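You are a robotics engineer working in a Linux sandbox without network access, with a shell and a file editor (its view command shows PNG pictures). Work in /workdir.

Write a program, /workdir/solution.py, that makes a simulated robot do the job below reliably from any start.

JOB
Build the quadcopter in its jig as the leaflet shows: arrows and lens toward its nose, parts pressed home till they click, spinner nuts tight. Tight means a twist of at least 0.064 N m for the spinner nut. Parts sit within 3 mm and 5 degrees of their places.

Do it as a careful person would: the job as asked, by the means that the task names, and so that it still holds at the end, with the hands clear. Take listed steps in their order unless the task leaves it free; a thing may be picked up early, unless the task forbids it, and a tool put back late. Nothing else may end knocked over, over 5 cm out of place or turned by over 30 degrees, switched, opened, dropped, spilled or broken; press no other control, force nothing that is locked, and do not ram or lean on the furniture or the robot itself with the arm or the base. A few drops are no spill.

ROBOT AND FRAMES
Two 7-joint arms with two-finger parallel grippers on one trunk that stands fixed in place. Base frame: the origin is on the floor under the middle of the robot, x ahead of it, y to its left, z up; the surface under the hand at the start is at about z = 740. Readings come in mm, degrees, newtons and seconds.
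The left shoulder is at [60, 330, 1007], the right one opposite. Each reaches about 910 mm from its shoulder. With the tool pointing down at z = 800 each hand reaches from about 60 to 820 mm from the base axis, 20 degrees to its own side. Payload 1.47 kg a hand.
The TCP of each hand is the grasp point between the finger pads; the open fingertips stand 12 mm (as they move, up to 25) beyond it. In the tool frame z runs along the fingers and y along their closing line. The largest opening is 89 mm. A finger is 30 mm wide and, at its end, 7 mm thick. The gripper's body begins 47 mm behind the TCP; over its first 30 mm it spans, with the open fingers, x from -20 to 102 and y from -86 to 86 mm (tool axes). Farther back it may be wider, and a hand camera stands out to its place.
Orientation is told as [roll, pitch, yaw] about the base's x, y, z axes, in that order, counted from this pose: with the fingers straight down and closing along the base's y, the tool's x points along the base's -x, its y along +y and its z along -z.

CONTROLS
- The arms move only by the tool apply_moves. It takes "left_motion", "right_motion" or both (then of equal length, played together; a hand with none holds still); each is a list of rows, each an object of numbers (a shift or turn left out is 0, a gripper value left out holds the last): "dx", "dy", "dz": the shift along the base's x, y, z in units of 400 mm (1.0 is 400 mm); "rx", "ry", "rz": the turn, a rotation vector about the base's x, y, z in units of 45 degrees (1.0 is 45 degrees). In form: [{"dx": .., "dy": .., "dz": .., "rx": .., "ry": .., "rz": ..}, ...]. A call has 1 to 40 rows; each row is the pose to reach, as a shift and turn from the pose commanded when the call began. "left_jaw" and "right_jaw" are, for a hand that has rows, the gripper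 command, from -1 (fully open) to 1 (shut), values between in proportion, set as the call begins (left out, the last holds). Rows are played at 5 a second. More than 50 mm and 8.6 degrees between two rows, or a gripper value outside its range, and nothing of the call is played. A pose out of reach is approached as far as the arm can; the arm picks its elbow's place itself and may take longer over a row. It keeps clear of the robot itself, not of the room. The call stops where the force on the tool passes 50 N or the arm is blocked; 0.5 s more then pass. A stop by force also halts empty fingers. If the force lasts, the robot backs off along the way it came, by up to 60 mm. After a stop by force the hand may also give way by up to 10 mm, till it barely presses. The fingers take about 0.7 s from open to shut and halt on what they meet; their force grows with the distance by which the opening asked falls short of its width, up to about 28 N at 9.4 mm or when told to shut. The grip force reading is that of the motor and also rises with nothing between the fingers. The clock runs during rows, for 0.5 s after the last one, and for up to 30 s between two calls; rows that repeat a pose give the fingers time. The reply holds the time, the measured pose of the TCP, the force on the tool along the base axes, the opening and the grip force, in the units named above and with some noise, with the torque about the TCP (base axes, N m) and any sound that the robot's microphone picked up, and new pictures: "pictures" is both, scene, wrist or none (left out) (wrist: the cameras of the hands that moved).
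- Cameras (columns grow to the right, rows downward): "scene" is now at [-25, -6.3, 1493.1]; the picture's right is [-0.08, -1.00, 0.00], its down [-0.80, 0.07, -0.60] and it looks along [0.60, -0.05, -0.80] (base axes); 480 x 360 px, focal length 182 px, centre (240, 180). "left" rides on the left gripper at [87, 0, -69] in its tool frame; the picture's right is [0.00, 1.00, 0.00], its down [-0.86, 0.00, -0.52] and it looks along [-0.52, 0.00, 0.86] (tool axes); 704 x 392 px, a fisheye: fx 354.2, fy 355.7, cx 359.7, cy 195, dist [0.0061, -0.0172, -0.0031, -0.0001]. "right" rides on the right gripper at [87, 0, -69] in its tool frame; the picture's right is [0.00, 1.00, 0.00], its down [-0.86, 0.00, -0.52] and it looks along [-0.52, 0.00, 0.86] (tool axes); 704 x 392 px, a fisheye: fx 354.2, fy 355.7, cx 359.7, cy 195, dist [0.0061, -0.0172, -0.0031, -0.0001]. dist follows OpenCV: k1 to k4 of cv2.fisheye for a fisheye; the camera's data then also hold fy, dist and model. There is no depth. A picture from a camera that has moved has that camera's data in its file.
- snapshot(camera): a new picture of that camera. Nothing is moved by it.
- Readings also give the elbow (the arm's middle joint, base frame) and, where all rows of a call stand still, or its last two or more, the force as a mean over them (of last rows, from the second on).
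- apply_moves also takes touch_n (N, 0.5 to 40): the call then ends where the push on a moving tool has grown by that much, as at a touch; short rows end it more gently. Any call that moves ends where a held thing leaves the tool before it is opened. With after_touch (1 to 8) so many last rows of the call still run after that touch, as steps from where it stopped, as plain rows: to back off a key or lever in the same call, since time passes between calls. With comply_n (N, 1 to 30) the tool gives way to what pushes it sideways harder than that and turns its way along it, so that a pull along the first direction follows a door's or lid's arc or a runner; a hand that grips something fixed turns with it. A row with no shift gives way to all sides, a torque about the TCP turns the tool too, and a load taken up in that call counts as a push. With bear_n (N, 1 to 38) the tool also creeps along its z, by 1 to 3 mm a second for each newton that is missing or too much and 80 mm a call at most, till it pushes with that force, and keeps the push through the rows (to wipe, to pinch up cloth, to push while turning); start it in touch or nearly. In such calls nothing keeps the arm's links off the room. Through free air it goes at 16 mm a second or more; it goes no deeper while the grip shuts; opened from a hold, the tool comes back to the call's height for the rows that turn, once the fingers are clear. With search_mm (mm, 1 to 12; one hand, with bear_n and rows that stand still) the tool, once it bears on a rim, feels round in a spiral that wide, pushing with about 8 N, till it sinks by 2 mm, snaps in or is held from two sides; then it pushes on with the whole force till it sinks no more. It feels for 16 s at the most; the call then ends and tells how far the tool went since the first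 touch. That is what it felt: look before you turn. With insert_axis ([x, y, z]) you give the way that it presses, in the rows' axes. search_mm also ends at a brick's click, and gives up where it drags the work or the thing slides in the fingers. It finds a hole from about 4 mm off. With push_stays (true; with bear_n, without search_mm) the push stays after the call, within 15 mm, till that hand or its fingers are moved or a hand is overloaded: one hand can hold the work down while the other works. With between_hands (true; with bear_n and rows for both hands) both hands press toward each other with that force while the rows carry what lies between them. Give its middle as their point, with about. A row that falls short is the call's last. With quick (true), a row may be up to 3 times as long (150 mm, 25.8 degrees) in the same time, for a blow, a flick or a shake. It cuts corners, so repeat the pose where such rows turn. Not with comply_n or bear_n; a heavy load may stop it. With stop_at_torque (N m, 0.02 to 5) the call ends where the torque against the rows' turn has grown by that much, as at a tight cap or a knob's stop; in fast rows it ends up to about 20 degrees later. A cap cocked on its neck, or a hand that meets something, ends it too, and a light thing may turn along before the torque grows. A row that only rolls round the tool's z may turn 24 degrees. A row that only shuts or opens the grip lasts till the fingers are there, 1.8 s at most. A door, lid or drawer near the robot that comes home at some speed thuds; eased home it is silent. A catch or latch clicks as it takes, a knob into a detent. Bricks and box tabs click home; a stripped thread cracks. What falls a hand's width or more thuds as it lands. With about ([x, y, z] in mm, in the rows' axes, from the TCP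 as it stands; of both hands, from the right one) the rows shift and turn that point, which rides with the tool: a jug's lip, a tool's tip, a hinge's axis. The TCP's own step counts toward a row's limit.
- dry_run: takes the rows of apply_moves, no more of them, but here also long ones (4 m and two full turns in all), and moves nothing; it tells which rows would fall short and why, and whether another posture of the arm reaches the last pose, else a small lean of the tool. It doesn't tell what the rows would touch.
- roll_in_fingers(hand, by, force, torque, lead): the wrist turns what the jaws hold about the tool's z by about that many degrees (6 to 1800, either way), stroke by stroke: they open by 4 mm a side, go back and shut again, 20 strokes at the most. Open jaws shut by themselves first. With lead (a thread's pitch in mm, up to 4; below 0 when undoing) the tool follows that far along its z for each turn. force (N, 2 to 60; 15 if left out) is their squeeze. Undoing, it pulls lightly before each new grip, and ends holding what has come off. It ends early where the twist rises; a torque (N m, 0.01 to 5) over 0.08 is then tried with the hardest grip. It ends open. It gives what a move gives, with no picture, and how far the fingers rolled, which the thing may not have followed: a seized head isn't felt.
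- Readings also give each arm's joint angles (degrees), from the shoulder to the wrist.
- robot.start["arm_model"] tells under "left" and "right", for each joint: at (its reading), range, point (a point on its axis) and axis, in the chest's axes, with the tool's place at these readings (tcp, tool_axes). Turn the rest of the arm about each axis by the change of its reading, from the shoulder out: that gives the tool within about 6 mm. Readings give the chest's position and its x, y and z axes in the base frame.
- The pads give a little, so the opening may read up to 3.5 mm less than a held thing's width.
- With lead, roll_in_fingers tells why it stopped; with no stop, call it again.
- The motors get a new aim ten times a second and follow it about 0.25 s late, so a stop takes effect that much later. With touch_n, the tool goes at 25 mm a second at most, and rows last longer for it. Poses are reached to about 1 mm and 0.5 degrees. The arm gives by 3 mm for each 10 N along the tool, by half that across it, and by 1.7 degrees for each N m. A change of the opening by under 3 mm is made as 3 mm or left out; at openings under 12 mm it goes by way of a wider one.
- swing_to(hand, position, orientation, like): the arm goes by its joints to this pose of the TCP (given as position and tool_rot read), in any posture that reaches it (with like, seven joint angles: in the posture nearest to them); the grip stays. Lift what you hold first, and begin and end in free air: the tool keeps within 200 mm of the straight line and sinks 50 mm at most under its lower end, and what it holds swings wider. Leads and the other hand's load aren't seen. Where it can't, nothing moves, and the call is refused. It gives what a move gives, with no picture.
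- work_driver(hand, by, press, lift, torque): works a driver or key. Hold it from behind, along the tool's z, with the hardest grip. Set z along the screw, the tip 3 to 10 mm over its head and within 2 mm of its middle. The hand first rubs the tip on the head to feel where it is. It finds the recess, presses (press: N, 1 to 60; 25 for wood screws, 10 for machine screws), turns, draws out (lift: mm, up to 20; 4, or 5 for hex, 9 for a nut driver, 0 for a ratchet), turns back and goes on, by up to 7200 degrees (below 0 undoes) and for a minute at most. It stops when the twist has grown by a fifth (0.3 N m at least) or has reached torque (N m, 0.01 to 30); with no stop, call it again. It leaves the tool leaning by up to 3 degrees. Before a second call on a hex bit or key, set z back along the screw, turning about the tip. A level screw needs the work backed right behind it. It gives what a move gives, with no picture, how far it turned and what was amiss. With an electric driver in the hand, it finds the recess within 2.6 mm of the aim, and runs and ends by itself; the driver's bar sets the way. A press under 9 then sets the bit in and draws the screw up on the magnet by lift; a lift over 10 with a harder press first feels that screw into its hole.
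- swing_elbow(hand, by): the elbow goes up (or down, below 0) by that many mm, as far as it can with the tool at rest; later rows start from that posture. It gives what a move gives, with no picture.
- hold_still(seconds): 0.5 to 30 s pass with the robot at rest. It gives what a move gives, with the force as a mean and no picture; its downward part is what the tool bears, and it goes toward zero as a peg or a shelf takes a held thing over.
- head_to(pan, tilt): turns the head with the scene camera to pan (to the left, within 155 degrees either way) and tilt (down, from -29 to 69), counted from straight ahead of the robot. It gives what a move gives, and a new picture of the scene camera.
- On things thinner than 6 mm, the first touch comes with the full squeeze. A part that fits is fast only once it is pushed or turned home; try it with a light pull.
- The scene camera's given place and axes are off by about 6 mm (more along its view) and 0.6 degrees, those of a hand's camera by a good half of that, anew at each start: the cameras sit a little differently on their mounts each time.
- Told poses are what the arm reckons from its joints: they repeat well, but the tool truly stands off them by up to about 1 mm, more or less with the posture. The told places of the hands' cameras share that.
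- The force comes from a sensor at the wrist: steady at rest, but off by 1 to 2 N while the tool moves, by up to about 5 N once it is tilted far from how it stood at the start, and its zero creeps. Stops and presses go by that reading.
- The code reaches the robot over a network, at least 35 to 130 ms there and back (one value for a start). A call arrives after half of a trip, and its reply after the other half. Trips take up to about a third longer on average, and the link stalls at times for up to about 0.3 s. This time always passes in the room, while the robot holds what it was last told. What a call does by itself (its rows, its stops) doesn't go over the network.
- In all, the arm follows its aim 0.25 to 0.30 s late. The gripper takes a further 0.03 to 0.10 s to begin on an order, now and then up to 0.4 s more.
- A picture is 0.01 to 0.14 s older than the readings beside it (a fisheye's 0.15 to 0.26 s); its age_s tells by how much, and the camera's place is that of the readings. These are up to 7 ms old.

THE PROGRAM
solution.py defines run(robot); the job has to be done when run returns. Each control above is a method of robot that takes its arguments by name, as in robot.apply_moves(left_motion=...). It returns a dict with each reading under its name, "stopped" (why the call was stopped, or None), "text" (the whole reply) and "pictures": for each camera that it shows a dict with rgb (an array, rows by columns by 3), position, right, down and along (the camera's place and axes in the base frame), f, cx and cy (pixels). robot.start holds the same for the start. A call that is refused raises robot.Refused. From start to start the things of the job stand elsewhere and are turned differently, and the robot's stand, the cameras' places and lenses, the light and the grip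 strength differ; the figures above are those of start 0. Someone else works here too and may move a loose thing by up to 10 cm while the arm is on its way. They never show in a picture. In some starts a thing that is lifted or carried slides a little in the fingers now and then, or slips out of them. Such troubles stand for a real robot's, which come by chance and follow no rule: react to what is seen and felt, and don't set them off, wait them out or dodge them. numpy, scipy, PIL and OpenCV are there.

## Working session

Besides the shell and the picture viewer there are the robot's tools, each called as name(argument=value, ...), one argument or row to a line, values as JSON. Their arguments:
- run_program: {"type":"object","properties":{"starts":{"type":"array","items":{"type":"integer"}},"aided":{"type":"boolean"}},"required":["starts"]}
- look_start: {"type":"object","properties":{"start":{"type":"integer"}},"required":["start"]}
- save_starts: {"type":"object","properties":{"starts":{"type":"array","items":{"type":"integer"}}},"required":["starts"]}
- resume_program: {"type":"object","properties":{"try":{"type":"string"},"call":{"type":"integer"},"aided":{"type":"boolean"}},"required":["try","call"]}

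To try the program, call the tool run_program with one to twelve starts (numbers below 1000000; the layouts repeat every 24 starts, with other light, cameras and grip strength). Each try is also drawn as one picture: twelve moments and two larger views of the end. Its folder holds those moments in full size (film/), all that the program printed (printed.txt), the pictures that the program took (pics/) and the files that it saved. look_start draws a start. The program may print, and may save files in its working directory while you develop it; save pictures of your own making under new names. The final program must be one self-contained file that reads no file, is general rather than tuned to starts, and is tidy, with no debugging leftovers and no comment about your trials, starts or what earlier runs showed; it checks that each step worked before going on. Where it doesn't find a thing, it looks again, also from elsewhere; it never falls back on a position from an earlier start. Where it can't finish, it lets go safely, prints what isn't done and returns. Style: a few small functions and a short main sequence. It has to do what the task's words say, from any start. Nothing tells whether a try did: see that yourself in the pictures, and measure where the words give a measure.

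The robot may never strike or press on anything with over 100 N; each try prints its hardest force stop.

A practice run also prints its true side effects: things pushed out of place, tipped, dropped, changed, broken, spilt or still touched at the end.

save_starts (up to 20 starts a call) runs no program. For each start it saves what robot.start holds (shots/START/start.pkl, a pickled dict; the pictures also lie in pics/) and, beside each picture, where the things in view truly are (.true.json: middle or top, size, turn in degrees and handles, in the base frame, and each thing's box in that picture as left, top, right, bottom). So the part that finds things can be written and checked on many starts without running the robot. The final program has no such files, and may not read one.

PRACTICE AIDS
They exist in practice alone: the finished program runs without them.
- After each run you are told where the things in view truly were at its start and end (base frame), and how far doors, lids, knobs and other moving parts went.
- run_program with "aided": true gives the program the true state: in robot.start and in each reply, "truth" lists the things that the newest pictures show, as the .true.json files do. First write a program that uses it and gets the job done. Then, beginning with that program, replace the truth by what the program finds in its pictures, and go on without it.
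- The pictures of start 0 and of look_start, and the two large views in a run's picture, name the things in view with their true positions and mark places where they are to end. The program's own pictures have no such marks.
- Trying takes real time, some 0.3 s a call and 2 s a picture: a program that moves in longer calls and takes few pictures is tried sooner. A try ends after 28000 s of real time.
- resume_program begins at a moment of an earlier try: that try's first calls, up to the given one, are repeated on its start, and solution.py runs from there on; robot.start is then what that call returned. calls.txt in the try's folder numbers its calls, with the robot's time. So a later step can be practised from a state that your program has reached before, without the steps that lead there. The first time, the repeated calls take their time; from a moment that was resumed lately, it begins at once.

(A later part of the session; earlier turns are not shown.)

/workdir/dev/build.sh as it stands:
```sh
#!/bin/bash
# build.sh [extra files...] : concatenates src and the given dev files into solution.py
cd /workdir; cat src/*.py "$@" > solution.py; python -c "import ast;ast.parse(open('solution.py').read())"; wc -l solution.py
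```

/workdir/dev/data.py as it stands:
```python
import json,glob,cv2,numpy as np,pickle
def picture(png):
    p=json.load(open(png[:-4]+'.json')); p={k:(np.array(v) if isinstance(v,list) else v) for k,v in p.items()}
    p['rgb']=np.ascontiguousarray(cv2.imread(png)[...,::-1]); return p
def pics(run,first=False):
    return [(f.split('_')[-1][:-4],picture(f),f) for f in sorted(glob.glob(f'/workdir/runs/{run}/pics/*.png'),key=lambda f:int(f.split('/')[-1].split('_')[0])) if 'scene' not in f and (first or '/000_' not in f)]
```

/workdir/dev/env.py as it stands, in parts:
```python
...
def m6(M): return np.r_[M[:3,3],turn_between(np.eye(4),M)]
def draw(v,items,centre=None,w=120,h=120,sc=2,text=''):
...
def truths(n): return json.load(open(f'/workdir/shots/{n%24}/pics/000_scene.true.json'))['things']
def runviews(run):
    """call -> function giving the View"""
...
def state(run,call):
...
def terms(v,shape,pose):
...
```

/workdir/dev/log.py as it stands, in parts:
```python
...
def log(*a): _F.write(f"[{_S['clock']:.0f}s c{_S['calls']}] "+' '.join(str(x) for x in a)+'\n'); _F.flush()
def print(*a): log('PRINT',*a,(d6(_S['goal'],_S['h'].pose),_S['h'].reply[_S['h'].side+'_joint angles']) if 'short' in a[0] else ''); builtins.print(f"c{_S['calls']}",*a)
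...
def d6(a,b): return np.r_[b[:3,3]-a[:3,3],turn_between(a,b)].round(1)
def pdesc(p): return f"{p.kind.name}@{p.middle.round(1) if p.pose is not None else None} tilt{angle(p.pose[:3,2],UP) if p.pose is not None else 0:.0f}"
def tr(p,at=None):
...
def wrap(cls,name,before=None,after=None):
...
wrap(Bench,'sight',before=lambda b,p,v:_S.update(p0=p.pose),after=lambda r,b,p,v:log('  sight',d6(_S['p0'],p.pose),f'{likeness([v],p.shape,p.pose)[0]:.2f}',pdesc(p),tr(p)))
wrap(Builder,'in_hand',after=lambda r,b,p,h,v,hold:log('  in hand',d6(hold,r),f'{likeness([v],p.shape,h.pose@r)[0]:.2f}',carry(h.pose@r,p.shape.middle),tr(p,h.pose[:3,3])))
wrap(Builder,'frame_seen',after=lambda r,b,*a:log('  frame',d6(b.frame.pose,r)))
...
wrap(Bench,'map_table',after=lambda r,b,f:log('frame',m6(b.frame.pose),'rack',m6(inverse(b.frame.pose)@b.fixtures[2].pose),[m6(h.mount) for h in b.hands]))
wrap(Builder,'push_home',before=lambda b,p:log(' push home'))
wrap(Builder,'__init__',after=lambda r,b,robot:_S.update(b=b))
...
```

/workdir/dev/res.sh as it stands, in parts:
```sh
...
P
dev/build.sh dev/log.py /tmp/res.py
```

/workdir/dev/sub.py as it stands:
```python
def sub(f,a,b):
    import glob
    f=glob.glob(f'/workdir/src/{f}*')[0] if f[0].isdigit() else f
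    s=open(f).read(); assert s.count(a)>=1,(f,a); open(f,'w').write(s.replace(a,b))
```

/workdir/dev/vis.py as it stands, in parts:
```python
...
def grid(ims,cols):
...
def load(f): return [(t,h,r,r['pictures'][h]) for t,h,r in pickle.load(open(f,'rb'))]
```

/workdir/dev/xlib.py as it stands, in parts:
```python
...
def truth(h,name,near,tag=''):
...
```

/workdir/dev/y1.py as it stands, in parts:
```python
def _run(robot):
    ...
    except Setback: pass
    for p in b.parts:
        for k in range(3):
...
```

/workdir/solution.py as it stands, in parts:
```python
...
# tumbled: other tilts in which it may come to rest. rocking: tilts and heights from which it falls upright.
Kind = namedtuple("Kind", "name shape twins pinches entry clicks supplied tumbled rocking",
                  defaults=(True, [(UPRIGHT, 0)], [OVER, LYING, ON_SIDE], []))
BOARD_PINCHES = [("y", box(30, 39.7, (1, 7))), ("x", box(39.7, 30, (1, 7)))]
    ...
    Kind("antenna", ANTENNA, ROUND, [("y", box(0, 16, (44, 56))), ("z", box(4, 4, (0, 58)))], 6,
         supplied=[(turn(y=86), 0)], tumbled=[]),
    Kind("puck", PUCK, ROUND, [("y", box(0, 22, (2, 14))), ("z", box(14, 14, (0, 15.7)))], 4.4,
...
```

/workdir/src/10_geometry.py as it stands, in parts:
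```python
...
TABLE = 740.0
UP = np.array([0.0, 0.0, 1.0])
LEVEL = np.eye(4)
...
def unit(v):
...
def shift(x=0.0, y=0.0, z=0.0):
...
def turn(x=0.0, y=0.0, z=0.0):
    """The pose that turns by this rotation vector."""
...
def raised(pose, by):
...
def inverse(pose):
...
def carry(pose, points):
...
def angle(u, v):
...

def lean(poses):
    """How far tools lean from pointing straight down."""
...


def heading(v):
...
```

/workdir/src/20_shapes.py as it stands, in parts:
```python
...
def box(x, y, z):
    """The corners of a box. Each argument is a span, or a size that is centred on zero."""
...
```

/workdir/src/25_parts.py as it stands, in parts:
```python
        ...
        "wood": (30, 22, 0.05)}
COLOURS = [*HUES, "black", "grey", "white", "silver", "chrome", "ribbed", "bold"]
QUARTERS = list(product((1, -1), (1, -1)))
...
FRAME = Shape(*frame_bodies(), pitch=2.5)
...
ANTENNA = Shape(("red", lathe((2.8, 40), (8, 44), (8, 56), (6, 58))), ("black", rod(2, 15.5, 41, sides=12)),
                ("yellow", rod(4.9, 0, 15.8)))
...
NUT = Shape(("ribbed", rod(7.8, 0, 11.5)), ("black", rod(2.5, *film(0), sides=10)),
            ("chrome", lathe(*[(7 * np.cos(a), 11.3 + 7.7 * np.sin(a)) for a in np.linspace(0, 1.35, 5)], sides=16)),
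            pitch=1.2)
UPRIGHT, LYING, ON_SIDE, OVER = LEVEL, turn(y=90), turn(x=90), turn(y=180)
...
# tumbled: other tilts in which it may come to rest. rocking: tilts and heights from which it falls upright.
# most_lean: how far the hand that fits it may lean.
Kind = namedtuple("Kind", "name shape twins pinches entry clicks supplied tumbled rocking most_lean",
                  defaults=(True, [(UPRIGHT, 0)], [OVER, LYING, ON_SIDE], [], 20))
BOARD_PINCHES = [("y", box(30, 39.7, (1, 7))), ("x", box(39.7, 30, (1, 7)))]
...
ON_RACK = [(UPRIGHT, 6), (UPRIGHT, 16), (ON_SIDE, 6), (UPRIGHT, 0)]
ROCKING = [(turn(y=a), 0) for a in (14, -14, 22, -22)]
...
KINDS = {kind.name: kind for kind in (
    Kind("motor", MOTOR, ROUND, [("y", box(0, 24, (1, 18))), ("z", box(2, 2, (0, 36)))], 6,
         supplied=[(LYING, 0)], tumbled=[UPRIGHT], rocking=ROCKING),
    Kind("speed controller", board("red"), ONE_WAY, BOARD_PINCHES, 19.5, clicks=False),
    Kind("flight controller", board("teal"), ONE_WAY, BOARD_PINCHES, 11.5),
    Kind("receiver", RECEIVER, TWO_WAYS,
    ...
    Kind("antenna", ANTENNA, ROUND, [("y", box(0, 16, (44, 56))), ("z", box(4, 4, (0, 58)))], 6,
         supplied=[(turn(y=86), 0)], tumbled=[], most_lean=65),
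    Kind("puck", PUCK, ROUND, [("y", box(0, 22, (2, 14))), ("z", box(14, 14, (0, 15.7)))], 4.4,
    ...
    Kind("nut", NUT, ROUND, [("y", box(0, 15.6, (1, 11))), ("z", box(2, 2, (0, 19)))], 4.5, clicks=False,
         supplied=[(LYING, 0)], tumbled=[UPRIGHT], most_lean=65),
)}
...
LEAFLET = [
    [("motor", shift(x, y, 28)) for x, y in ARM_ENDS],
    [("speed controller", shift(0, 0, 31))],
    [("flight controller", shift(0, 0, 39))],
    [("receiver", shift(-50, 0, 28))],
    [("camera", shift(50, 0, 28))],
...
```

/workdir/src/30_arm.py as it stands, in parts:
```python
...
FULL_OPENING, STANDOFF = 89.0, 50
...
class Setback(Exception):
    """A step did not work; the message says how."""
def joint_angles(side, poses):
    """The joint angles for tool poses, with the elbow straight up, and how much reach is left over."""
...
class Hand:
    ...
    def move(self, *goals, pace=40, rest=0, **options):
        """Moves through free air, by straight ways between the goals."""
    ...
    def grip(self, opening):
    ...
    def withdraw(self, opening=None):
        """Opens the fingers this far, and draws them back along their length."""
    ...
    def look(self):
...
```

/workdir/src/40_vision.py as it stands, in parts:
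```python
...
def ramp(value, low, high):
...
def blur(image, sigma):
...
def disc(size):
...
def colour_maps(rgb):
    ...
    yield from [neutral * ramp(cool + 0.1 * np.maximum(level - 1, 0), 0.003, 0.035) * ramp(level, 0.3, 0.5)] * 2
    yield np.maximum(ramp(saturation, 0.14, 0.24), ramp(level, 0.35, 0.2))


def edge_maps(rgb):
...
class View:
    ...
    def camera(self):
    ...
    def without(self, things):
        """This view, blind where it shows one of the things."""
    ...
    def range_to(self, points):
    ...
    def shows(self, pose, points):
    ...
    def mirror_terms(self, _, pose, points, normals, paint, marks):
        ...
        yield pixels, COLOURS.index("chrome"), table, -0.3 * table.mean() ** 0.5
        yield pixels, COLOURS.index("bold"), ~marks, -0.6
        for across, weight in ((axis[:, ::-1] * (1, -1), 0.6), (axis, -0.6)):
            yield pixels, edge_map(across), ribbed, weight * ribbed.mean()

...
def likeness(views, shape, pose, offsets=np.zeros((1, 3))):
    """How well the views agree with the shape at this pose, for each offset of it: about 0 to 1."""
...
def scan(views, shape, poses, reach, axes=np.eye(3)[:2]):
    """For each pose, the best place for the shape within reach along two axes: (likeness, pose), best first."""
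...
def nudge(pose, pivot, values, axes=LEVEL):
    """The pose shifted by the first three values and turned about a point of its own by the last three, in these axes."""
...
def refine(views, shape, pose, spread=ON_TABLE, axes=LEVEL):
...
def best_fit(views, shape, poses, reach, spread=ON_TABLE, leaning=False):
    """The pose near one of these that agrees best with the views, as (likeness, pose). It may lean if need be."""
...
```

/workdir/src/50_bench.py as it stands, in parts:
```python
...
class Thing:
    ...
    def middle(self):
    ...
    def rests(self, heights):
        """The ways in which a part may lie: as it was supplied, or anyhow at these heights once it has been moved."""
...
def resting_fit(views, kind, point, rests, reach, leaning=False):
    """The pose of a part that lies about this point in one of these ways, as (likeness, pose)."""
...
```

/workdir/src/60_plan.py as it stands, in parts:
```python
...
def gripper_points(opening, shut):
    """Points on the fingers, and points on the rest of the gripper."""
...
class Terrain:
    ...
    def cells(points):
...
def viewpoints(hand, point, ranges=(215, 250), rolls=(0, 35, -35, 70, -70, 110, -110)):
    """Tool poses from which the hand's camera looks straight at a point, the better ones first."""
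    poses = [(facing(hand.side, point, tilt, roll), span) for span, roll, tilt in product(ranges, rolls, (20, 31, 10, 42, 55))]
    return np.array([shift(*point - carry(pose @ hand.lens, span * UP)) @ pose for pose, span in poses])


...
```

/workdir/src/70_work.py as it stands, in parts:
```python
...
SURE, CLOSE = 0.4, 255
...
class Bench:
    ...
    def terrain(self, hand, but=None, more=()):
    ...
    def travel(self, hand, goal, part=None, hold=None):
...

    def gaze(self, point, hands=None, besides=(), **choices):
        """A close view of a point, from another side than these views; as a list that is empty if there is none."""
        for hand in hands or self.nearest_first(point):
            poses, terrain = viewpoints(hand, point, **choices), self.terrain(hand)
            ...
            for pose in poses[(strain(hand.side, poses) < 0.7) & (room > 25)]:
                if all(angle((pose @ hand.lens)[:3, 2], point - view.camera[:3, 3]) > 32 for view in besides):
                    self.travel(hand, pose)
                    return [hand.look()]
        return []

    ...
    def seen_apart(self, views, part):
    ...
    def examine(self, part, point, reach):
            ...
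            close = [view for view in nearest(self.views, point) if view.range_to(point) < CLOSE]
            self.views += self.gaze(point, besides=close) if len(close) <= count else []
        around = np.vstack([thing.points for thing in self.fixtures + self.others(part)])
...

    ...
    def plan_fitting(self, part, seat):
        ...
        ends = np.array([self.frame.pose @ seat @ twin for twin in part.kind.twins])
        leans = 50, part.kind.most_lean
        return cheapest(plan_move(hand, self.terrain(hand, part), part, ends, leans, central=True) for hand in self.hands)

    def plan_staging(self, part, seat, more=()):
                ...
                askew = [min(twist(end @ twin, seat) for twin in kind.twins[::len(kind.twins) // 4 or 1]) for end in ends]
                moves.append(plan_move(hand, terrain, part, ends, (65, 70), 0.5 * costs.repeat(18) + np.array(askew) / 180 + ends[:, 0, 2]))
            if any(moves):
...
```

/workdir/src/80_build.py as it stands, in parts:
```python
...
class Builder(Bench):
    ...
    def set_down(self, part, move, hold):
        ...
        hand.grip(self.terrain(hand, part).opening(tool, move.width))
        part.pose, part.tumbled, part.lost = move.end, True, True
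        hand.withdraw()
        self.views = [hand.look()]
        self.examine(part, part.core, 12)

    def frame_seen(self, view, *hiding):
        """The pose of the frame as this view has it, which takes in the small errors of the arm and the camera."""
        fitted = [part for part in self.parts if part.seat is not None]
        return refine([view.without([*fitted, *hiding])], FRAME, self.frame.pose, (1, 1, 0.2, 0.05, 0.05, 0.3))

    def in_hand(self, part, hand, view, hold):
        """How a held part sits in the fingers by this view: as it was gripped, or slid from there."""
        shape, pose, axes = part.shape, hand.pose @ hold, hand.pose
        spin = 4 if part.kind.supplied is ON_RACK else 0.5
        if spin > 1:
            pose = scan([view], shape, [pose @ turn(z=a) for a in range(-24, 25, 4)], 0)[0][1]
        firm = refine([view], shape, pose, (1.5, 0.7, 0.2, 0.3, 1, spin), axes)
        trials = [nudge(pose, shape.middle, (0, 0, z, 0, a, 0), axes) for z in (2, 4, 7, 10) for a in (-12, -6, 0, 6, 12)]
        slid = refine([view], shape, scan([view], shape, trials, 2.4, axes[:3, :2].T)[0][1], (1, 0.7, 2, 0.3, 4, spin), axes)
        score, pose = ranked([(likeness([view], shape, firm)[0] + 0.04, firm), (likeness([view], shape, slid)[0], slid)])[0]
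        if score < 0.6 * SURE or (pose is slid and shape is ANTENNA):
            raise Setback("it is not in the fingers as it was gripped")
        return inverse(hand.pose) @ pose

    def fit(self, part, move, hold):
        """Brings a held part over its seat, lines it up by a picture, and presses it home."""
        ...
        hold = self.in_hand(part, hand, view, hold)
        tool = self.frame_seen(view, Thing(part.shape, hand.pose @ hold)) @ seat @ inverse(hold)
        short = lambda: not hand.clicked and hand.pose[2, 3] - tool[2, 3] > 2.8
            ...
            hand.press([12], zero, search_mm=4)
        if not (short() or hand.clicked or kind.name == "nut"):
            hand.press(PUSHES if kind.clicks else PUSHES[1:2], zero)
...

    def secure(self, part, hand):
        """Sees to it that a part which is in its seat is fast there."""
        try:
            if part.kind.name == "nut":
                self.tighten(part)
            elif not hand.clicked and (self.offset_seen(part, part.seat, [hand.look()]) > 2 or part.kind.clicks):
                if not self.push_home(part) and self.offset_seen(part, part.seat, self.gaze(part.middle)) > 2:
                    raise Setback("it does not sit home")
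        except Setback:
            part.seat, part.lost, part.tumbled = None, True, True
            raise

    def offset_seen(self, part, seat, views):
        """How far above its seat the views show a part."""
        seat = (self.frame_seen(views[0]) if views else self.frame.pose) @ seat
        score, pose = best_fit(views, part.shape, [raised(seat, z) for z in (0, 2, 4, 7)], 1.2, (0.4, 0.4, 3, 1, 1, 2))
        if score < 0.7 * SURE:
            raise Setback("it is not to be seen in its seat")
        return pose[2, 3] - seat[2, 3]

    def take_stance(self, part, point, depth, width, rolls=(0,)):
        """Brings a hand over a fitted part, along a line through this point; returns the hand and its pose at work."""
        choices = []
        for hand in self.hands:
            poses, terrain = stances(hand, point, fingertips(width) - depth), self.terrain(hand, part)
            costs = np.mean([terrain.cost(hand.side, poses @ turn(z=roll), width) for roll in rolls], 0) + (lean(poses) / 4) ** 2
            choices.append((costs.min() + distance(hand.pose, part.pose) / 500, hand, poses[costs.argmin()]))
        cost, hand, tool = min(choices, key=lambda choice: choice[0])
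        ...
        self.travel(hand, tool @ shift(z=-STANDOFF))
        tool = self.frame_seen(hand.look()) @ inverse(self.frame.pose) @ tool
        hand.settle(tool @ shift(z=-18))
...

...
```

```bash
cd /workdir; python - <<'E'
exec(open('dev/sub.py').read())
sub('25','''supplied=[(LYING, 0)], tumbled=[UPRIGHT], most_lean=65),''','''supplied=[(LYING, 0)], tumbled=[UPRIGHT], rocking=ROCKING),''')
sub('25','"ribbed", "bold"]','"ribbed", "bold", "glint"]')
sub('70',''' + ends[:, 0, 2]))''',''' + 0.5 * ends[:, 0, 2]))''')
sub('40','''ramp(level, 0.35, 0.2))
''','''ramp(level, 0.35, 0.2))
    yield blur(cv2.dilate(ramp(level - blur(level, 3), 0.12, 0.25) * ramp(level, 1.05, 1.25), disc(11)), 1.5)
''')
sub('40','''        yield pixels, COLOURS.index("bold"), ~marks, -0.6
''','''        yield pixels, COLOURS.index("bold"), ~marks, -0.6
        yield pixels, COLOURS.index("glint"), ramp(rise, 0.8, 1) * ~marks * ~ribbed, 0.15
''')
E
cat > /tmp/a.py <<'E'
exec(open('dev/env.py').read())
def ev(run,lo,hi,at,up):
    V=runviews(run); vs=[]
    for k in sorted(V):
        if lo<=k<=hi:
            v=V[k](); c=np.array(at,float); r=v.range_to(c)
            if v.shows(LEVEL,c+box(16,16,16)).mean()<.9 or r>260: continue
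            su,pu=resting_fit([v],KINDS['nut'],c,[(UPRIGHT,0)],7); sl,pl=resting_fit([v],KINDS['nut'],c,[(LYING,0)],7)
            print(run,k,'UP' if up else 'ly',round(r),'obl',round(angle(v.camera[:3,3]-c,UP)),f'up {su:.2f} lying {sl:.2f}',(carry(pu if up else pl,NUT.middle)-c)[:2].round(1),terms(v,NUT,pu if up else pl))
ev('035_start0',250,296,(470,260,749),1)
ev('034_start0',1064,1078,(430,-119,749),1)
ev('034_start0',1050,1056,(472,-100,748),0)
ev('035_start0',230,240,(472,-100,748),0)
ev('035_start3',195,215,(727,134,748),0)
for p in ((540,-372),(718,-450),(883,-413),(812,-365)): ev('033_start2',50,75,(*p,748),0)
E
python /tmp/a.py
```

```text
035_start0 252 UP 192 obl 31 up 0.62 lying 0.43 [1.2 0.6] [ 0.21 -0.    0.31 -0.02 -0.    0.15  0.01 -0.05]
035_start0 256 UP 225 obl 23 up 0.29 lying 0.44 [-2.2  3.6] [ 0.09 -0.01  0.27 -0.15 -0.    0.12  0.02 -0.04]
035_start0 266 UP 225 obl 21 up 0.36 lying 0.54 [-2.5  2.8] [ 0.08 -0.    0.33 -0.1  -0.    0.12  0.01 -0.07]
035_start0 268 UP 226 obl 29 up 0.62 lying 0.49 [-0.1 -0.5] [ 0.15 -0.01  0.47 -0.08 -0.    0.14  0.01 -0.06]
035_start0 285 UP 223 obl 21 up 0.35 lying 0.54 [-4.1  0.7] [ 0.15 -0.    0.3  -0.18 -0.    0.1   0.01 -0.04]
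035_start0 287 UP 224 obl 29 up 0.62 lying 0.63 [ 0.3 -0.1] [ 0.18 -0.01  0.42 -0.06 -0.    0.14  0.01 -0.06]
035_start0 294 UP 182 obl 28 up 0.60 lying 0.45 [ 1.  -0.4] [ 0.19 -0.    0.33 -0.04 -0.    0.15  0.01 -0.03]
034_start0 1066 UP 176 obl 31 up 0.65 lying 0.47 [-0.5  1.1] [ 0.2  -0.    0.37 -0.04 -0.    0.15  0.01 -0.04]
034_start0 1070 UP 219 obl 24 up 0.47 lying 0.41 [-0.7  0.3] [ 0.13 -0.01  0.26 -0.01 -0.    0.15  0.   -0.05]
034_start0 1075 UP 172 obl 31 up 0.83 lying 0.70 [-2.1 -0.9] [ 0.26 -0.    0.55 -0.09 -0.    0.15  0.01 -0.04]
034_start0 1054 ly 175 obl 44 up 0.58 lying 0.73 [-1.1 -0.6] [ 0.13 -0.    0.47 -0.05 -0.    0.11  0.08 -0.01]
035_start0 236 ly 180 obl 43 up 0.49 lying 0.73 [-0.9 -0.9] [ 0.18 -0.    0.5  -0.06 -0.    0.09  0.04 -0.02]
035_start3 201 ly 220 obl 12 up 0.52 lying 0.73 [0.1 1.3] [ 0.2  -0.04  0.45 -0.07 -0.    0.03  0.19 -0.02]
035_start3 205 ly 220 obl 12 up 0.51 lying 0.67 [0.6 1.9] [ 0.17 -0.03  0.43 -0.08 -0.    0.02  0.18 -0.02]
035_start3 209 ly 220 obl 12 up 0.55 lying 0.75 [ 1.9 -2.7] [ 0.13 -0.02  0.43 -0.08 -0.    0.13  0.15 -0.  ]
035_start3 213 ly 220 obl 12 up 0.55 lying 0.73 [ 3.2 -5.8] [ 0.15 -0.03  0.39 -0.05 -0.    0.11  0.18 -0.01]
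033_start2 70 ly 214 obl 24 up 0.53 lying 0.83 [ 1.8 -0.5] [ 0.24 -0.    0.47 -0.08 -0.    0.14  0.07 -0.02]
033_start2 73 ly 248 obl 33 up 0.47 lying 0.74 [ 1.3 -0.6] [ 0.16 -0.01  0.47 -0.1  -0.    0.13  0.1  -0.  ]
033_start2 73 ly 223 obl 22 up 0.46 lying 0.75 [ 1.7 -1.5] [ 0.16 -0.02  0.44 -0.07 -0.    0.09  0.16 -0.01]
```

```bash
cd /workdir; python - <<'E'
exec(open('dev/sub.py').read())
sub('25','''supplied=[(turn(y=86), 0)], tumbled=[], most_lean=65),''','''supplied=[(turn(y=86), 0)], tumbled=[]),''')
sub('25','''tumbled rocking most_lean",
                  defaults=(True, [(UPRIGHT, 0)], [OVER, LYING, ON_SIDE], [], 20))''','''tumbled rocking",
                  defaults=(True, [(UPRIGHT, 0)], [OVER, LYING, ON_SIDE], []))''')
sub('25','''# most_lean: how far the hand that fits it may lean.
''','')
sub('70','''        leans = 50, part.kind.most_lean
''','''        leans = 50, 65 if part.shape is ANTENNA else 20
''')
sub('10','def lean(poses):','''def righted(pose):
    """Where something comes to rest that is let go at this pose: upright, unless it lies on its side or is upright already."""
    axis, tilt = unit(np.cross(pose[:3, 2], UP)), angle(pose[:3, 2], UP)
    return shift(*pose[:2, 3], TABLE) @ turn(*axis * tilt) @ shift(*-pose[:3, 3]) @ pose if 10 < tilt < 50 else pose


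def lean(poses):''')
sub('70','''    def gaze(self, point, hands=None, besides=(), **choices):
        """A close view of a point, from another side than these views; as a list that is empty if there is none."""
''','''    def gaze(self, point, hands=None, besides=None, **choices):
        """A close view of a point, as a list that is empty if there is none. Besides other views, it is a slanting one."""
        avoided = [] if besides is None else [-UP, *[point - view.camera[:3, 3] for view in besides]]
''')
sub('70','''                if all(angle((pose @ hand.lens)[:3, 2], point - view.camera[:3, 3]) > 32 for view in besides):
                    self.travel(hand, pose)
''','''                if all(angle((pose @ hand.lens)[:3, 2], sight) > 30 for sight in avoided):
                    self.travel(hand, pose)
                    if hand.opening < 60:
                        hand.grip(FULL_OPENING)
''')
sub('70',"self.gaze(point, besides=close) if len","self.gaze(point, besides=close if part.tumbled else None) if len")
sub('60',"product(ranges, rolls, (20, 31, 10, 42, 55))","product(ranges, rolls, (20, 31, 10, 42, 55, -5, 66))")
sub('80','''        part.pose, part.tumbled, part.lost = move.end, True, True
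        hand.withdraw()
        self.views = [hand.look()]
        self.examine(part, part.core, 12)
''','''        part.pose, part.tumbled, part.lost = righted(move.end), True, True
        hand.withdraw()
        self.views = [hand.look()]
        views = self.seen_apart(self.views, part)
        score, pose = best_fit(views, part.shape, [part.pose], 4)
        if score > max(SURE, resting_fit(views, part.kind, part.core, part.rests([0]), 12)[0] - 0.1):
            part.pose, part.views, part.lost = pose, self.views, False
''')
s=open('src/80_build.py').read()
a,b=s.index('    def in_hand'),s.index('    def fit(')
s=s[:a]+'''    def in_hand(self, part, hand, view, hold):
        """Just how a held part sits in the fingers by this view. If it has slid, it is to be gripped anew."""
        shape, pose, axes = part.shape, hand.pose @ hold, hand.pose
        spin = 4 if part.kind.supplied is ON_RACK else 0.5
        if spin > 1:
            pose = scan([view], shape, [pose @ turn(z=a) for a in range(-24, 25, 4)], 0)[0][1]
        firm = refine([view], shape, pose, (1.2, 0.7, 0.2, 0.3, 1, spin), axes)
        slides = [nudge(pose, shape.middle, (0, 0, z, 0, a, 0), axes) for z in (3.5, 5, 7, 10) for a in (-10, -5, 0, 5, 10)]
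        score, rival = likeness([view], shape, firm)[0], scan([view], shape, slides, 1.2, axes[:3, :2].T)[0][0]
        if score < 0.5 * SURE or rival > score + 0.04 * len(part.attempts):
            raise Setback("it has slid in the fingers")
        return inverse(hand.pose) @ firm

'''+s[b:]
a,b=s.index('    def secure'),s.index('    def take_stance')
s=s[:a]+'''    def secure(self, part, hand):
        """Sees to it that a part which is in its seat is fast there."""
        try:
            if part.shape is NUT:
                self.tighten(part)
            elif not hand.clicked and (not self.sits_home(part, hand) or part.kind.clicks):
                if not self.push_home(part) and not self.sits_home(part, hand):
                    raise Setback("it does not sit home")
        except Setback:
            part.seat, part.lost, part.tumbled = None, True, True
            raise

    def sits_home(self, part, hand):
        """Whether a part is seen all the way down in its seat. In doubt, a second view decides."""
        views = [hand.look()]
        return self.offset_seen(part, part.seat, views) < 1.5 or \\
            self.offset_seen(part, part.seat, views + self.gaze(part.middle, besides=views)) < 2

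    def offset_seen(self, part, seat, views):
        """How far above its seat the views show a part."""
        seat = self.frame_seen(views) @ seat
        score, pose = best_fit(views, part.shape, [raised(seat, z) for z in (0, 2, 4, 7)], 1.2, (0.4, 0.4, 3, 1, 1, 2))
        if score < 0.7 * SURE:
            raise Setback("it is not to be seen in its seat")
        return pose[2, 3] - seat[2, 3]

'''+s[b:]
open('src/80_build.py','w').write(s)
sub('80','''    def frame_seen(self, view, *hiding):
        """The pose of the frame as this view has it, which''','''    def frame_seen(self, views, *hiding):
        """The pose of the frame as these views have it, which''')
sub('80',"refine([view.without([*fitted, *hiding])], FRAME","refine([view.without([*fitted, *hiding]) for view in views], FRAME")
sub('80',"self.frame_seen(view, Thing","self.frame_seen([view], Thing")
sub('80',"self.frame_seen(hand.look())","self.frame_seen([hand.look()])")
sub('80','kind.name == "nut"','part.shape is NUT')
sub('dev/log.py',"wrap(Builder,'push_home'","wrap(Builder,'set_down',after=lambda r,b,p,m,h:log('  set',not p.lost,pdesc(p),f'{likeness(b.views,p.shape,p.pose)[0]:.2f} rival {_S[\"rf\"][0]:.2f}',tr(p)))\nwrap(Builder,'push_home'")
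sub('dev/log.py',"wrap(Builder,'in_hand',after=lambda r,b,p,h,v,hold:log('  in hand',d6(hold,r),f'{likeness([v],p.shape,h.pose@r)[0]:.2f}'","wrap(None,'scan',after=lambda r,*a,**k:_S.update(sc=r[0][0]))\nwrap(Builder,'in_hand',after=lambda r,b,p,h,v,hold:log('  in hand',d6(hold,r),f'{likeness([v],p.shape,h.pose@r)[0]:.2f} rival {_S[\"sc\"]:.2f}'")
E
sed -i 's/^    for p in b.parts:$/    for p in []:/' dev/y1.py; dev/build.sh dev/log.py dev/y1.py
```

```text
1718 solution.py
```

run_program(
  starts=[0,1],
  aided=true,
)

```text
start 0: the program ran to its end; ended at 792 s after 355 calls; force stops 0; side effects: none; picture: runs/036_start0/film.png
truly, at the start (base frame, mm): green propeller middle [517.0, -252.0, 750.0], turned -115.0 degrees; pink propeller middle [714.0, -222.0, 753.0], turned -64.0 degrees; green propeller middle [579.0, -229.0, 750.0], turned -105.0 degrees; pink propeller middle [644.0, -223.0, 750.0], turned -101.0 degrees; speed controller middle [437.0, -31.0, 744.0], turned -105.0 degrees; brushless motor middle [891.0, -339.0, 752.0], turned 12.0 degrees; spinner nut middle [523.0, -365.0, 748.0], turned -16.0 degrees; brushless motor middle [463.0, -156.0, 752.0], turned 15.0 degrees; spinner nut middle [368.0, -271.0, 748.0], turned 131.0 degrees; brushless motor middle [693.0, -411.0, 752.0], turned 0.0 degrees; spinner nut middle [716.0, -329.0, 748.0], turned -146.0 degrees; brushless motor middle [833.0, -324.0, 752.0], turned 7.0 degrees; spinner nut middle [472.0, -100.0, 748.0], turned 7.0 degrees; flight controller middle [743.0, 12.0, 744.0], turned -14.0 degrees; nose camera middle [380.0, 184.0, 750.0], turned 96.0 degrees; radio receiver middle [544.0, 201.0, 749.0], turned -25.0 degrees
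truly, at the end (base frame, mm): green propeller middle [517.0, -252.0, 750.0], turned -115.0 degrees; pink propeller middle [681.0, 45.0, 792.0], turned -40.0 degrees; green propeller middle [579.0, -229.0, 750.0], turned -105.0 degrees; pink propeller middle [644.0, -223.0, 750.0], turned -101.0 degrees; speed controller middle [437.0, -31.0, 744.0], turned -105.0 degrees; spinner nut middle [523.0, -365.0, 748.0], turned -16.0 degrees; brushless motor middle [681.0, 44.0, 786.0], turned 96.0 degrees; spinner nut middle [368.0, -271.0, 748.0], turned 131.0 degrees; spinner nut middle [681.0, 44.0, 807.0], turned -72.0 degrees; flight controller middle [743.0, 12.0, 744.0], turned -14.0 degrees; nose camera middle [380.0, 184.0, 750.0], turned 96.0 degrees; top deck middle [566.0, 140.0, 755.0], turned -90.0 degrees; drone battery middle [392.0, 97.0, 751.0], turned -118.0 degrees; navigation puck middle [573.0, -402.0, 748.0], turned -46.0 degrees; video antenna middle [532.0, -157.0, 747.0], turned 1.0 degrees; round cell middle [510.0, 375.0, 754.0], turned -90.0 degrees
c176 Trying the pink propeller again: the fingers did not get hold of it.
c316 Trying the nut again: it has slid in the fingers.
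c351 Trying the nut again: it did not come tight.
c357 Not fitted: 3 x motor, 1 x speed controller, 1 x flight controller, 1 x receiver, 1 x camera, 1 x deck, 1 x puck, 1 x antenna, 1 x battery, 1 x pink propeller, 2 x green propeller, 4 x nut.

start 1: the program ran to its end; ended at 715 s after 305 calls; force stops 0; side effects: none; picture: runs/036_start1/film.png
truly, at the start (base frame, mm): green propeller middle [579.0, -243.0, 753.0], turned -102.0 degrees; pink propeller middle [686.0, -240.0, 750.0], turned -105.0 degrees; green propeller middle [632.0, -215.0, 750.0], turned -91.0 degrees; pink propeller middle [710.0, -235.0, 760.0], turned -85.0 degrees; speed controller middle [691.0, 248.0, 744.0], turned -160.0 degrees; brushless motor middle [452.0, -98.0, 752.0], turned 166.0 degrees; spinner nut middle [479.0, -322.0, 748.0], turned -116.0 degrees; brushless motor middle [768.0, -407.0, 752.0], turned -64.0 degrees; spinner nut middle [487.0, -185.0, 748.0], turned -100.0 degrees; brushless motor middle [766.0, -157.0, 752.0], turned -141.0 degrees; spinner nut middle [787.0, -335.0, 748.0], turned -20.0 degrees; brushless motor middle [705.0, -390.0, 752.0], turned 1.0 degrees; spinner nut middle [751.0, -283.0, 748.0], turned -80.0 degrees; flight controller middle [412.0, 143.0, 744.0], turned 38.0 degrees; nose camera middle [740.0, 131.0, 750.0], turned -131.0 degrees; radio receiver middle [593.0, 260.0, 749.0], turned -70.0 degrees
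truly, at the end (base frame, mm): green propeller middle [579.0, -243.0, 753.0], turned -102.0 degrees; pink propeller middle [686.0, -240.0, 750.0], turned -105.0 degrees; green propeller middle [632.0, -215.0, 750.0], turned -91.0 degrees; pink propeller middle [731.0, 44.0, 792.0], turned -42.0 degrees; speed controller middle [691.0, 248.0, 744.0], turned -160.0 degrees; brushless motor middle [452.0, -98.0, 752.0], turned 166.0 degrees; spinner nut middle [479.0, -322.0, 748.0], turned -116.0 degrees; spinner nut middle [731.0, 44.0, 806.0], turned -10.0 degrees; brushless motor middle [731.0, 44.0, 786.0], turned -80.0 degrees; spinner nut middle [751.0, -283.0, 748.0], turned -80.0 degrees; flight controller middle [412.0, 143.0, 744.0], turned 38.0 degrees; nose camera middle [740.0, 131.0, 750.0], turned -131.0 degrees; radio receiver middle [593.0, 260.0, 749.0], turned -70.0 degrees; top deck middle [616.0, 140.0, 755.0], turned -90.0 degrees; drone battery middle [457.0, 9.0, 751.0], turned 20.0 degrees; navigation puck middle [597.0, -333.0, 748.0], turned 173.0 degrees
c73 Trying the motor again: it slipped out of the fingers.
c243 Trying the nut again: it has slid in the fingers.
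c266 Trying the nut again: it has slid in the fingers.
c307 Not fitted: 3 x motor, 1 x speed controller, 1 x flight controller, 1 x receiver, 1 x camera, 1 x deck, 1 x puck, 1 x antenna, 1 x battery, 1 x pink propeller, 2 x green propeller, 3 x nut.
```

```bash
cd /workdir; dev/l 036_start0 120 360 200 | grep -v "feel False\|sight"; echo; dev/l 036_start1 55 310 200| grep -v "feel False\|sight"
```

```text
c128] in hand [-0.5 0.9 0 0.1 -0.5 0 ] 0.57 rival 0.51 [682 42.2 804.6] truth[682 43 806] yaw95.0 tilt0
c133] feel True [681.2 47 800.8] F[0.3 -0.1 0.4] w23.9
c135] heard snap
c136] press ((16, 20, 24), np.float64(-0.4)) {} True (20, np.float64(18.5)) [680.9 46.8 799.2] F[3.5 -1.8 1 ] w23.9
c138] move set_down pink propeller@[713.5 -222.3 752.6] tilt90 right lean 0>0 w4 cost3.0 end [372.6 -136.9 746.6] tilt90 tip [36 -5 4]
c162] set True pink propeller@[371.1 -137.5 746.6] tilt90 0.69 rival 0.70 truth[372 -138 747] yaw-40.0 tilt89
c162] move set_down pink propeller@[371.1 -137.5 746.6] tilt90 left lean 0>43 w8 cost3.4 end [472.5 301.5 745.3] tilt47 tip [0 3 4]
c174] close False 8.0 [371.2 -138.3 774.5] F[0 0.1 -0.2] w0.0
c176] PRINT Trying the pink propeller again: the fingers did not get hold of it 
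c185] examine True pink propeller@[315.8 -188.5 746.6] tilt90 0.73 truth[316 -188 747] yaw-38.0 tilt91
c185] move set_down pink propeller@[315.8 -188.5 746.6] tilt90 right lean 30>30 w8 cost2.6 end [373.5 -138 746.6] tilt90 tip [-7.9 2.3 4 ]
c198] feel True [372.7 -143.6 770.5] F[0.6 0 0.6] w8.1
c201] set True pink propeller@[369.8 -139.8 746.6] tilt90 0.61 rival 0.63 truth[370 -139 747] yaw-60.0 tilt91
c201] move set_down pink propeller@[369.8 -139.8 746.6] tilt90 right lean 0>43 w8 cost4.6 end [371.9 -137.8 745.3] tilt47 tip [0 3 4]
c213] feel True [382.2 -125.4 768.1] F[0.6 0.1 0.6] w8.1
c216] set True pink propeller@[374.5 -135.2 744 ] tilt0 0.77 rival 0.77 truth[374 -136 744] yaw-40.0 tilt0
c216] move fit pink propeller@[374.5 -135.2 744 ] tilt0 left lean 0>0 w13 cost1.1 end [680.7 43.3 787.9] tilt0 tip [0 0 1]
c233] in hand [0.1 0 0 0 0 -0.3] 0.71 rival 0.69 [681.2 43.1 820.2] truth[682 43 821] yaw-42.0 tilt1
c240] press ((20,), np.float64(-0.3)) {} False (20, np.float64(19.8)) [678.8 45.3 813.8] F[0 0.4 2.5] w12.7
c243] offset -0.7 0.75 [680.7 43.3 791.9] truth[680 45 792] yaw-42.0 tilt0
c243] move set_down nut@[471 -100.6 747.8] tilt90 left lean 10>66 w16 cost3.8 end [470.7 261.2 741.9] tilt14 tip [-3.9 0 16.5]
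c261] feel True [478.6 274.4 779 ] F[2.2 0.9 2.9] w15.1
c264] set False nut@[470.7 261.2 749.3] tilt0 0.01 rival 0.85 truth[473 278 748] yaw-7.0 tilt87
c273] examine True nut@[473.8 276.8 747.8] tilt90 0.77 truth[473 278 748] yaw-7.0 tilt87
c273] move set_down nut@[473.8 276.8 747.8] tilt90 left lean 10>66 w16 cost3.6 end [469.8 278.6 741.9] tilt14 tip [-3.9 0 16.5]
c288] feel True [467.3 262.8 768 ] F[-3.9 1.3 -3.3] w15.6
c291] set True nut@[469.9 275.2 749.3] tilt0 0.62 rival 0.57 truth[469 278 750] yaw52.0 tilt0
c291] move fit nut@[469.9 275.2 749.3] tilt0 left lean 5>5 w16 cost0.8 end [680.7 43.3 799.4] tilt0 tip [0.3 0 2 ]
c313] feel True [471.9 274.7 767.5] F[0.5 0.2 0 ] w15.1
c316] set True nut@[470.2 275 749.3] tilt0 0.74 rival 0.66 truth[469 276 750] yaw53.0 tilt0
c316] PRINT Trying the nut again: it has slid in the fingers 
c316] move fit nut@[470.2 275 749.3] tilt0 left lean 5>5 w16 cost0.8 end [680.7 43.3 799.4] tilt0 tip [0.3 0 2 ]
c327] in hand [-0.2 -1.1 0 0 0.1 0 ] 0.34 rival 0.40 [679.8 43.2 826.3] truth[682 43 828] yaw104.0 tilt0
c332] feel True [681.6 44.4 830.3] F[0.2 0.4 0.6] w15.1
c334] press ([12], np.float64(-0.4)) {'search_mm': 4} False (12, np.float64(8.0)) [681 46 827.8] F[0 -0.6 0.3] w15.1
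c347] SCREW call 345
c348] roll [681.3 44.6 828.8] F[0 0.5 -0.3] w24.4 [23.2, 52.3, 2.5, 61.8, -2.3, 66.0, 0.7] [-0.09, 0.0, -0.01] : 360.0 strokes: 4
c349] roll [681.4 44.2 830.6] F[0 0.4 -0.3] w24.4 [23.1, 52.6, 2.9, 61.0, -2.8, 66.8, 0.8] [-0.07, -0.01, 0.0] : 360.0 strokes: 4
c350] STOP left the grip shut on nothing [682 44.9 839.2] [-0.1 0.8 0.2] 0.0
c350] roll [682 44.9 839.2] F[-0.1 0.8 0.2] w0.0 [24.2, 52.2, 1.1, 60.1, -1.5, 68.1, 10.4] [-0.08, -0.03, 0.0] : 170.0 strokes: 2 stopped: the grip shut on nothing
c351] PRINT Trying the nut again: it did not come tight 
c357] PRINT Not fitted: 3 x motor, 1 x speed controller, 1 x flight controller, 1 x receiver, 1 x camera, 1 x deck, 1 x puck, 1 x antenna, 1 x battery, 1 x pink propeller, 2 x green propeller, 4 x nut
c357] END real 534 cpu 141 pics 62

c59] examine True pink propeller@[685.7 -240 750.2] tilt0 0.72 truth[686 -240 750] yaw-105.0 tilt180
c59] examine True green propeller@[632.2 -215.8 750.2] tilt0 0.77 truth[632 -215 750] yaw-91.0 tilt0
c59] examine True green propeller@[579.4 -243.4 752.6] tilt90 0.66 truth[579 -243 753] yaw-102.0 tilt89
c59] examine True pink propeller@[710.2 -235.1 760.2] tilt0 0.80 truth[710 -235 760] yaw-85.0 tilt0
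c59] examine True camera@[739.8 131.5 750.4] tilt0 0.49 truth[740 131 750] yaw-131.0 tilt0
c59] examine True puck@[596.8 -333.7 748 ] tilt0 0.62 
c59] examine True nut@[751 -282.8 747.8] tilt90 0.74 truth[751 -283 748] yaw-80.0 tilt90
c61] examine True nut@[478.6 -322.8 747.8] tilt90 0.60 truth[479 -322 748] yaw-116.0 tilt90
c61] examine True nut@[486.9 -185.2 747.8] tilt90 0.67 truth[487 -185 748] yaw-100.0 tilt90
c61] examine True nut@[787.7 -335.6 747.8] tilt90 0.54 truth[751 -283 748] yaw-80.0 tilt90
c61] move set_down motor@[766.4 -157.7 751.9] tilt90 right lean 14>66 w24 cost4.4 end [371.5 -122.7 742.8] tilt14 tip [-3.8 0 13.9]
c72] swing_to 0 [659 -162 809] [6 43 1 84 31 60 -22] [5 41 0 89 35 72 -53] [296 -304 1187]
c73] STOP right the held thing left the tool; the commanded pose is now the [658.6 -161.7 809.1] [0.2 0.1 -1.3] 0.0
c73] PRINT Trying the motor again: it slipped out of the fingers 
c81] examine True motor@[616.1 -146.8 751.9] tilt90 0.67 truth[616 -147 752] yaw83.0 tilt90
c81] move set_down motor@[616.1 -146.8 751.9] tilt90 left lean 20>10 w36 cost1.4 end [482 244.4 751.9] tilt90 tip [5.8 4.1 18 ]
c101] feel True [468.3 230.4 770.5] F[-0.1 -0.1 0.4] w36.1
c104] set True motor@[464.5 238.5 751.9] tilt90 0.66 rival 0.66 truth[465 239 752] yaw109.0 tilt88
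c104] move set_down motor@[464.5 238.5 751.9] tilt90 left lean 61>30 w24 cost5.1 end [470 240 740] tilt0 tip [-5.8 0 9.6]
c119] feel True [489.7 240 773.6] F[0.2 -0.2 0.2] w24.1
c122] set True motor@[469.8 239.2 758 ] tilt0 0.77 rival 0.76 truth[470 240 758] yaw66.0 tilt0
c122] move fit motor@[469.8 239.2 758 ] tilt0 left lean 5>5 w24 cost2.3 end [730.7 44.3 768.3] tilt0 tip [0.2 0 7.5]
c138] in hand [0.5 0.4 0 0.1 -0.3 0 ] 0.49 rival 0.44 [730.4 44 804 ] truth[731 44 804] yaw-79.0 tilt1
c142] heard snap
c143] press ((16, 20, 24), np.float64(0.0)) {} True (20, np.float64(18.8)) [728.8 43.8 800.1] F[0.2 -0.3 2.7] w23.5
c145] move set_down pink propeller@[710.2 -235.1 760.2] tilt0 right lean 0>0 w13 cost2.1 end [350 -60 740.2] tilt0 tip [0 0 1]
c166] feel True [350.7 -59.9 766.8] F[-1.1 -0.2 0.3] w12.9
c169] set True pink propeller@[350.6 -59.9 744.2] tilt0 0.81 rival 0.81 truth[350 -60 744] yaw140.0 tilt0
c169] move fit pink propeller@[350.6 -59.9 744.2] tilt0 left lean 5>5 w13 cost2.7 end [730.7 44.2 788.3] tilt0 tip [-0.2 0 2 ]
c186] in hand [-0.3 0 0 0 0 0.1] 0.69 rival 0.63 [730.5 44.1 820.8] truth[731 44 820] yaw-42.0 tilt0
c190] press ((20,), np.float64(0.5)) {} False (20, np.float64(19.3)) [727.8 46.2 815 ] F[0.2 -0.3 3.1] w12.9
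c193] offset 1.6 0.68 [730.7 44.2 792.3] truth[730 44 792] yaw-42.0 tilt0
c196] offset 0.8 0.67 [730.7 44.2 792.3] truth[730 44 792] yaw-42.0 tilt0
c196] move set_down nut@[486.9 -185.2 747.8] tilt90 right lean 60>16 w16 cost4.5 end [371.4 -20 741.9] tilt14 tip [-6.9 0 2 ]
c215] feel True [385.2 -19.9 770.3] F[-0.4 -1.1 0.8] w15.7
c218] set True nut@[372.7 -20.1 749.3] tilt0 0.82 rival 0.84 truth[372 -20 750] yaw1.0 tilt0
c218] move fit nut@[372.7 -20.1 749.3] tilt0 left lean 5>5 w16 cost1.4 end [730.7 44.2 799.8] tilt0 tip [-0.3 0 2 ]
c240] feel True [374.5 -18.6 767.5] F[-0.2 -0.1 0.9] w15.7
c243] set True nut@[372.3 -20.2 749.3] tilt0 0.73 rival 0.72 truth[373 -20 750] yaw6.0 tilt0
c243] PRINT Trying the nut again: it has slid in the fingers 
c243] move fit nut@[372.3 -20.2 749.3] tilt0 left lean 5>5 w16 cost1.4 end [730.7 44.2 799.8] tilt0 tip [-0.3 0 2 ]
c263] feel True [370.4 -22.2 767.3] F[0.1 -0.4 0.7] w15.7
c266] set True nut@[372.2 -20.8 749.3] tilt0 0.75 rival 0.77 truth[373 -20 750] yaw3.0 tilt0
c266] PRINT Trying the nut again: it has slid in the fingers 
c266] move fit nut@[372.2 -20.8 749.3] tilt0 left lean 5>5 w16 cost1.6 end [730.7 44.2 799.8] tilt0 tip [-0.3 0 2 ]
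c277] in hand [0.1 0.5 0 0 0 0 ] 0.50 rival 0.51 [730.6 43.7 825.5] truth[732 44 826] yaw-17.0 tilt0
c295] SCREW call 293
c296] roll [729.1 45.4 826.5] F[0 -0.5 0.5] w24.4 [22.8, 59.0, 0.9, 51.8, -1.5, 63.3, 0.6] [0.08, 0.0, 0.01] : 360.0 strokes: 4
c297] roll [729.3 44.4 826.3] F[-0.5 -0.4 0.5] w24.1 [22.8, 60.1, 1.1, 49.7, -1.7, 64.9, 0.7] [0.05, -0.06, 0.01] : 360.0 strokes: 4
c298] roll [729.3 45 825.6] F[-0.5 -0.7 0.5] w24.1 [22.6, 60.0, 1.2, 50.0, -1.6, 64.6, 0.5] [0.1, -0.05, 0.02] : 360.0 strokes: 4
c299] roll [728.8 45.1 825.1] F[-0.4 -0.7 0.5] w24.1 [22.8, 59.9, 1.0, 50.2, -1.8, 64.6, 0.6] [0.1, -0.05, 0.0] : 360.0 strokes: 4
c300] STOP left the twist at the wrist rose to the torque asked for [728.8 45.1 825.2] [-0.4 -0.8 0.7] 24.1
c300] roll [728.8 45.1 825.2] F[-0.4 -0.8 0.7] w24.1 [21.9, 60.0, 2.7, 50.0, -3.0, 64.7, -7.8] [0.12, -0.04, 0.01] : 2.0 strokes: 2 stopped: the twist at the wrist rose to the torque asked for
c307] PRINT Not fitted: 3 x motor, 1 x speed controller, 1 x flight controller, 1 x receiver, 1 x camera, 1 x deck, 1 x puck, 1 x antenna, 1 x battery, 1 x pink propeller, 2 x green propeller, 3 x nut
c307] END real 484 cpu 125 pics 49
```

```bash
cd /workdir; cat > /tmp/a.py <<'E'
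exec(open('dev/env.py').read())
b=state('036_start0',243); V=runviews('036_start0'); v=V[264]()
h=b.hands[0]; t=b.terrain(h); p=[p for p in b.parts if p.kind.name=='nut' and abs(p.middle[0]-471)<3][0]
m=b.plan_staging(p,LEAFLET[-1][3][1]); tool=m.end@m.grip; print(m6(tool),tool[:3,0],tool[:3,2])
for name,pts in zip(('fing','body'),gripper_points(26,19)):
    P=carry(tool,pts); r=P[:,2]-t.wide[t.cells(P)]; k=r.argmin(); print(name,r[k],P[k],pts[k], 'lowest',P[P[:,2].argmin()])
print(joint_angles('left',tool))
c=b.clutter; c=c[(abs(c[:,0]-520)<120)&(abs(c[:,1]-380)<130)]
H=np.zeros((21,22),int)
for x,y,z in c: i,j=int((x-400)//12),int((y-250)//12); H[i,j]=max(H[i,j],(z-740)//10)
print('rows x=400.., cols y=250.. step 12'); print('\n'.join(''.join('.123456789abcdefghijklmnopqrstuvwxyz'[k] for k in r) for r in H))
print([(t['name'],t['centre'],t['size']) for t in truths(0) if abs(t['centre'][0]-540)<150 and t['centre'][1]>260])
E
python /tmp/a.py; ls runs/036_start0/film; grep -n " 25[0-9] \|^25[6-9]\|^26[0-1]" runs/036_start0/calls.txt | head
```

```text
[ 478.37  274.5   767.23   58.83 -101.9    38.21] [-0.2  -0.35  0.91] [-0.46 -0.79 -0.41]
fing 2.9626456236451304 [461.7  264.62 742.96] [-15.3   9.5  25.3] lowest [461.7  264.62 742.96]
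body 7.696244135268898 [548.15 345.37 747.7 ] [-57. -25. -80.] lowest [548.15 345.37 747.7 ]
(array([ -14.9 ,   46.79,    0.  ,   98.66,   40.35,   91.76, -156.3 ]), 135.63123741862807)
rows x=400.., cols y=250.. step 12
......................
......................
......................
......................
......................
......................
......................
......................
......................
......................
......................
......................
......................
......................
......................
......................
......................
......................
......................
......................
......................
[]
00_0s.png
01_26s.png
02_56s.png
03_80s.png
04_124s.png
05_177s.png
06_278s.png
07_345s.png
08_426s.png
09_528s.png
10_650s.png
11_792s.png
256:256 552.0 s swing_to
257:257 553.2 s swing_to
258:258 554.1 s apply_moves
259:259 555.9 s apply_moves
260:260 557.3 s apply_moves
261:261 558.7 s apply_moves
```

```bash
cd /workdir; cat > /tmp/b.py <<'E'
exec(open('dev/env.py').read())
import re
ims=[]
for run,cs in (('036_start0',(304,327,128,233)),('036_start1',(231,254,277,138)),('034_start0',(1085,)),('033_start4',(439,410))):
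    V=runviews(run); T=pickle.load(open(f'runs/{run}/truth.pkl','rb'))
    for c in cs:
        k=min(V,key=lambda k:abs(k-c)); v=V[k](); b=state(run,k-2); hp=v.hand.pose
        L=[l for l in open(f'runs/{run}/log.txt') if ' move ' in l and int(re.search(r'c(\d+)\]',l)[1])<k][-1]
        name=re.search(r'move \w+ (.*?)@',L)[1]; at=np.array(re.search(r'@\[(.*?)\]',L)[1].split(),float); end=np.array(re.search(r'end \[(.*?)\]',L)[1].split(),float)
        p=min(b.parts,key=lambda p:np.linalg.norm(p.middle-at)); tip=np.array(re.search(r'tip \[(.*?)\]',L)[1].split(),float)
        pose=shift(*end+(p.kind.entry+12)*UP)@turn(z=heading(hp[:3,1])-90)
        if 'prop' in name: continue
        xs=np.arange(-5,5.1,1); sc=likeness([v],p.shape,pose,xs[:,None]*hp[:3,0]); print(run,k,name,(100*sc).astype(int))
        ims.append(draw(v,[(p.shape,pose)],carry(pose,p.shape.middle),75,95,3.4,str(k)))
cv2.imwrite('v/a.png',grid(ims,5))
E
rm -f v/a.png; python /tmp/b.py
```

```text
036_start0 308 nut [30 35 30 32 39 30 23 26 27 27 27]
036_start0 327 nut [30 30 34 32 26 22 27 25 21 19 20]
036_start0 128 motor [23 24 33 38 43 44 39 33 30 28 25]
036_start1 235 nut [14 21 30 40 37 38 41 41 40 38 33]
036_start1 258 nut [15 21 25 32 42 46 35 39 39 40 43]
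036_start1 277 nut [ 9 12 19 26 35 43 46 36 45 43 44]
036_start1 138 motor [29 29 26 27 38 46 47 41 36 28 25]
034_start0 1085 nut [40 47 42 32 29 30 32 34 32 30 27]
033_start4 439 antenna [43 44 48 50 49 44 40 36 27 23 19]
033_start4 410 puck [ 6  9 25 42 39 28 17  9  5  4  2]
```

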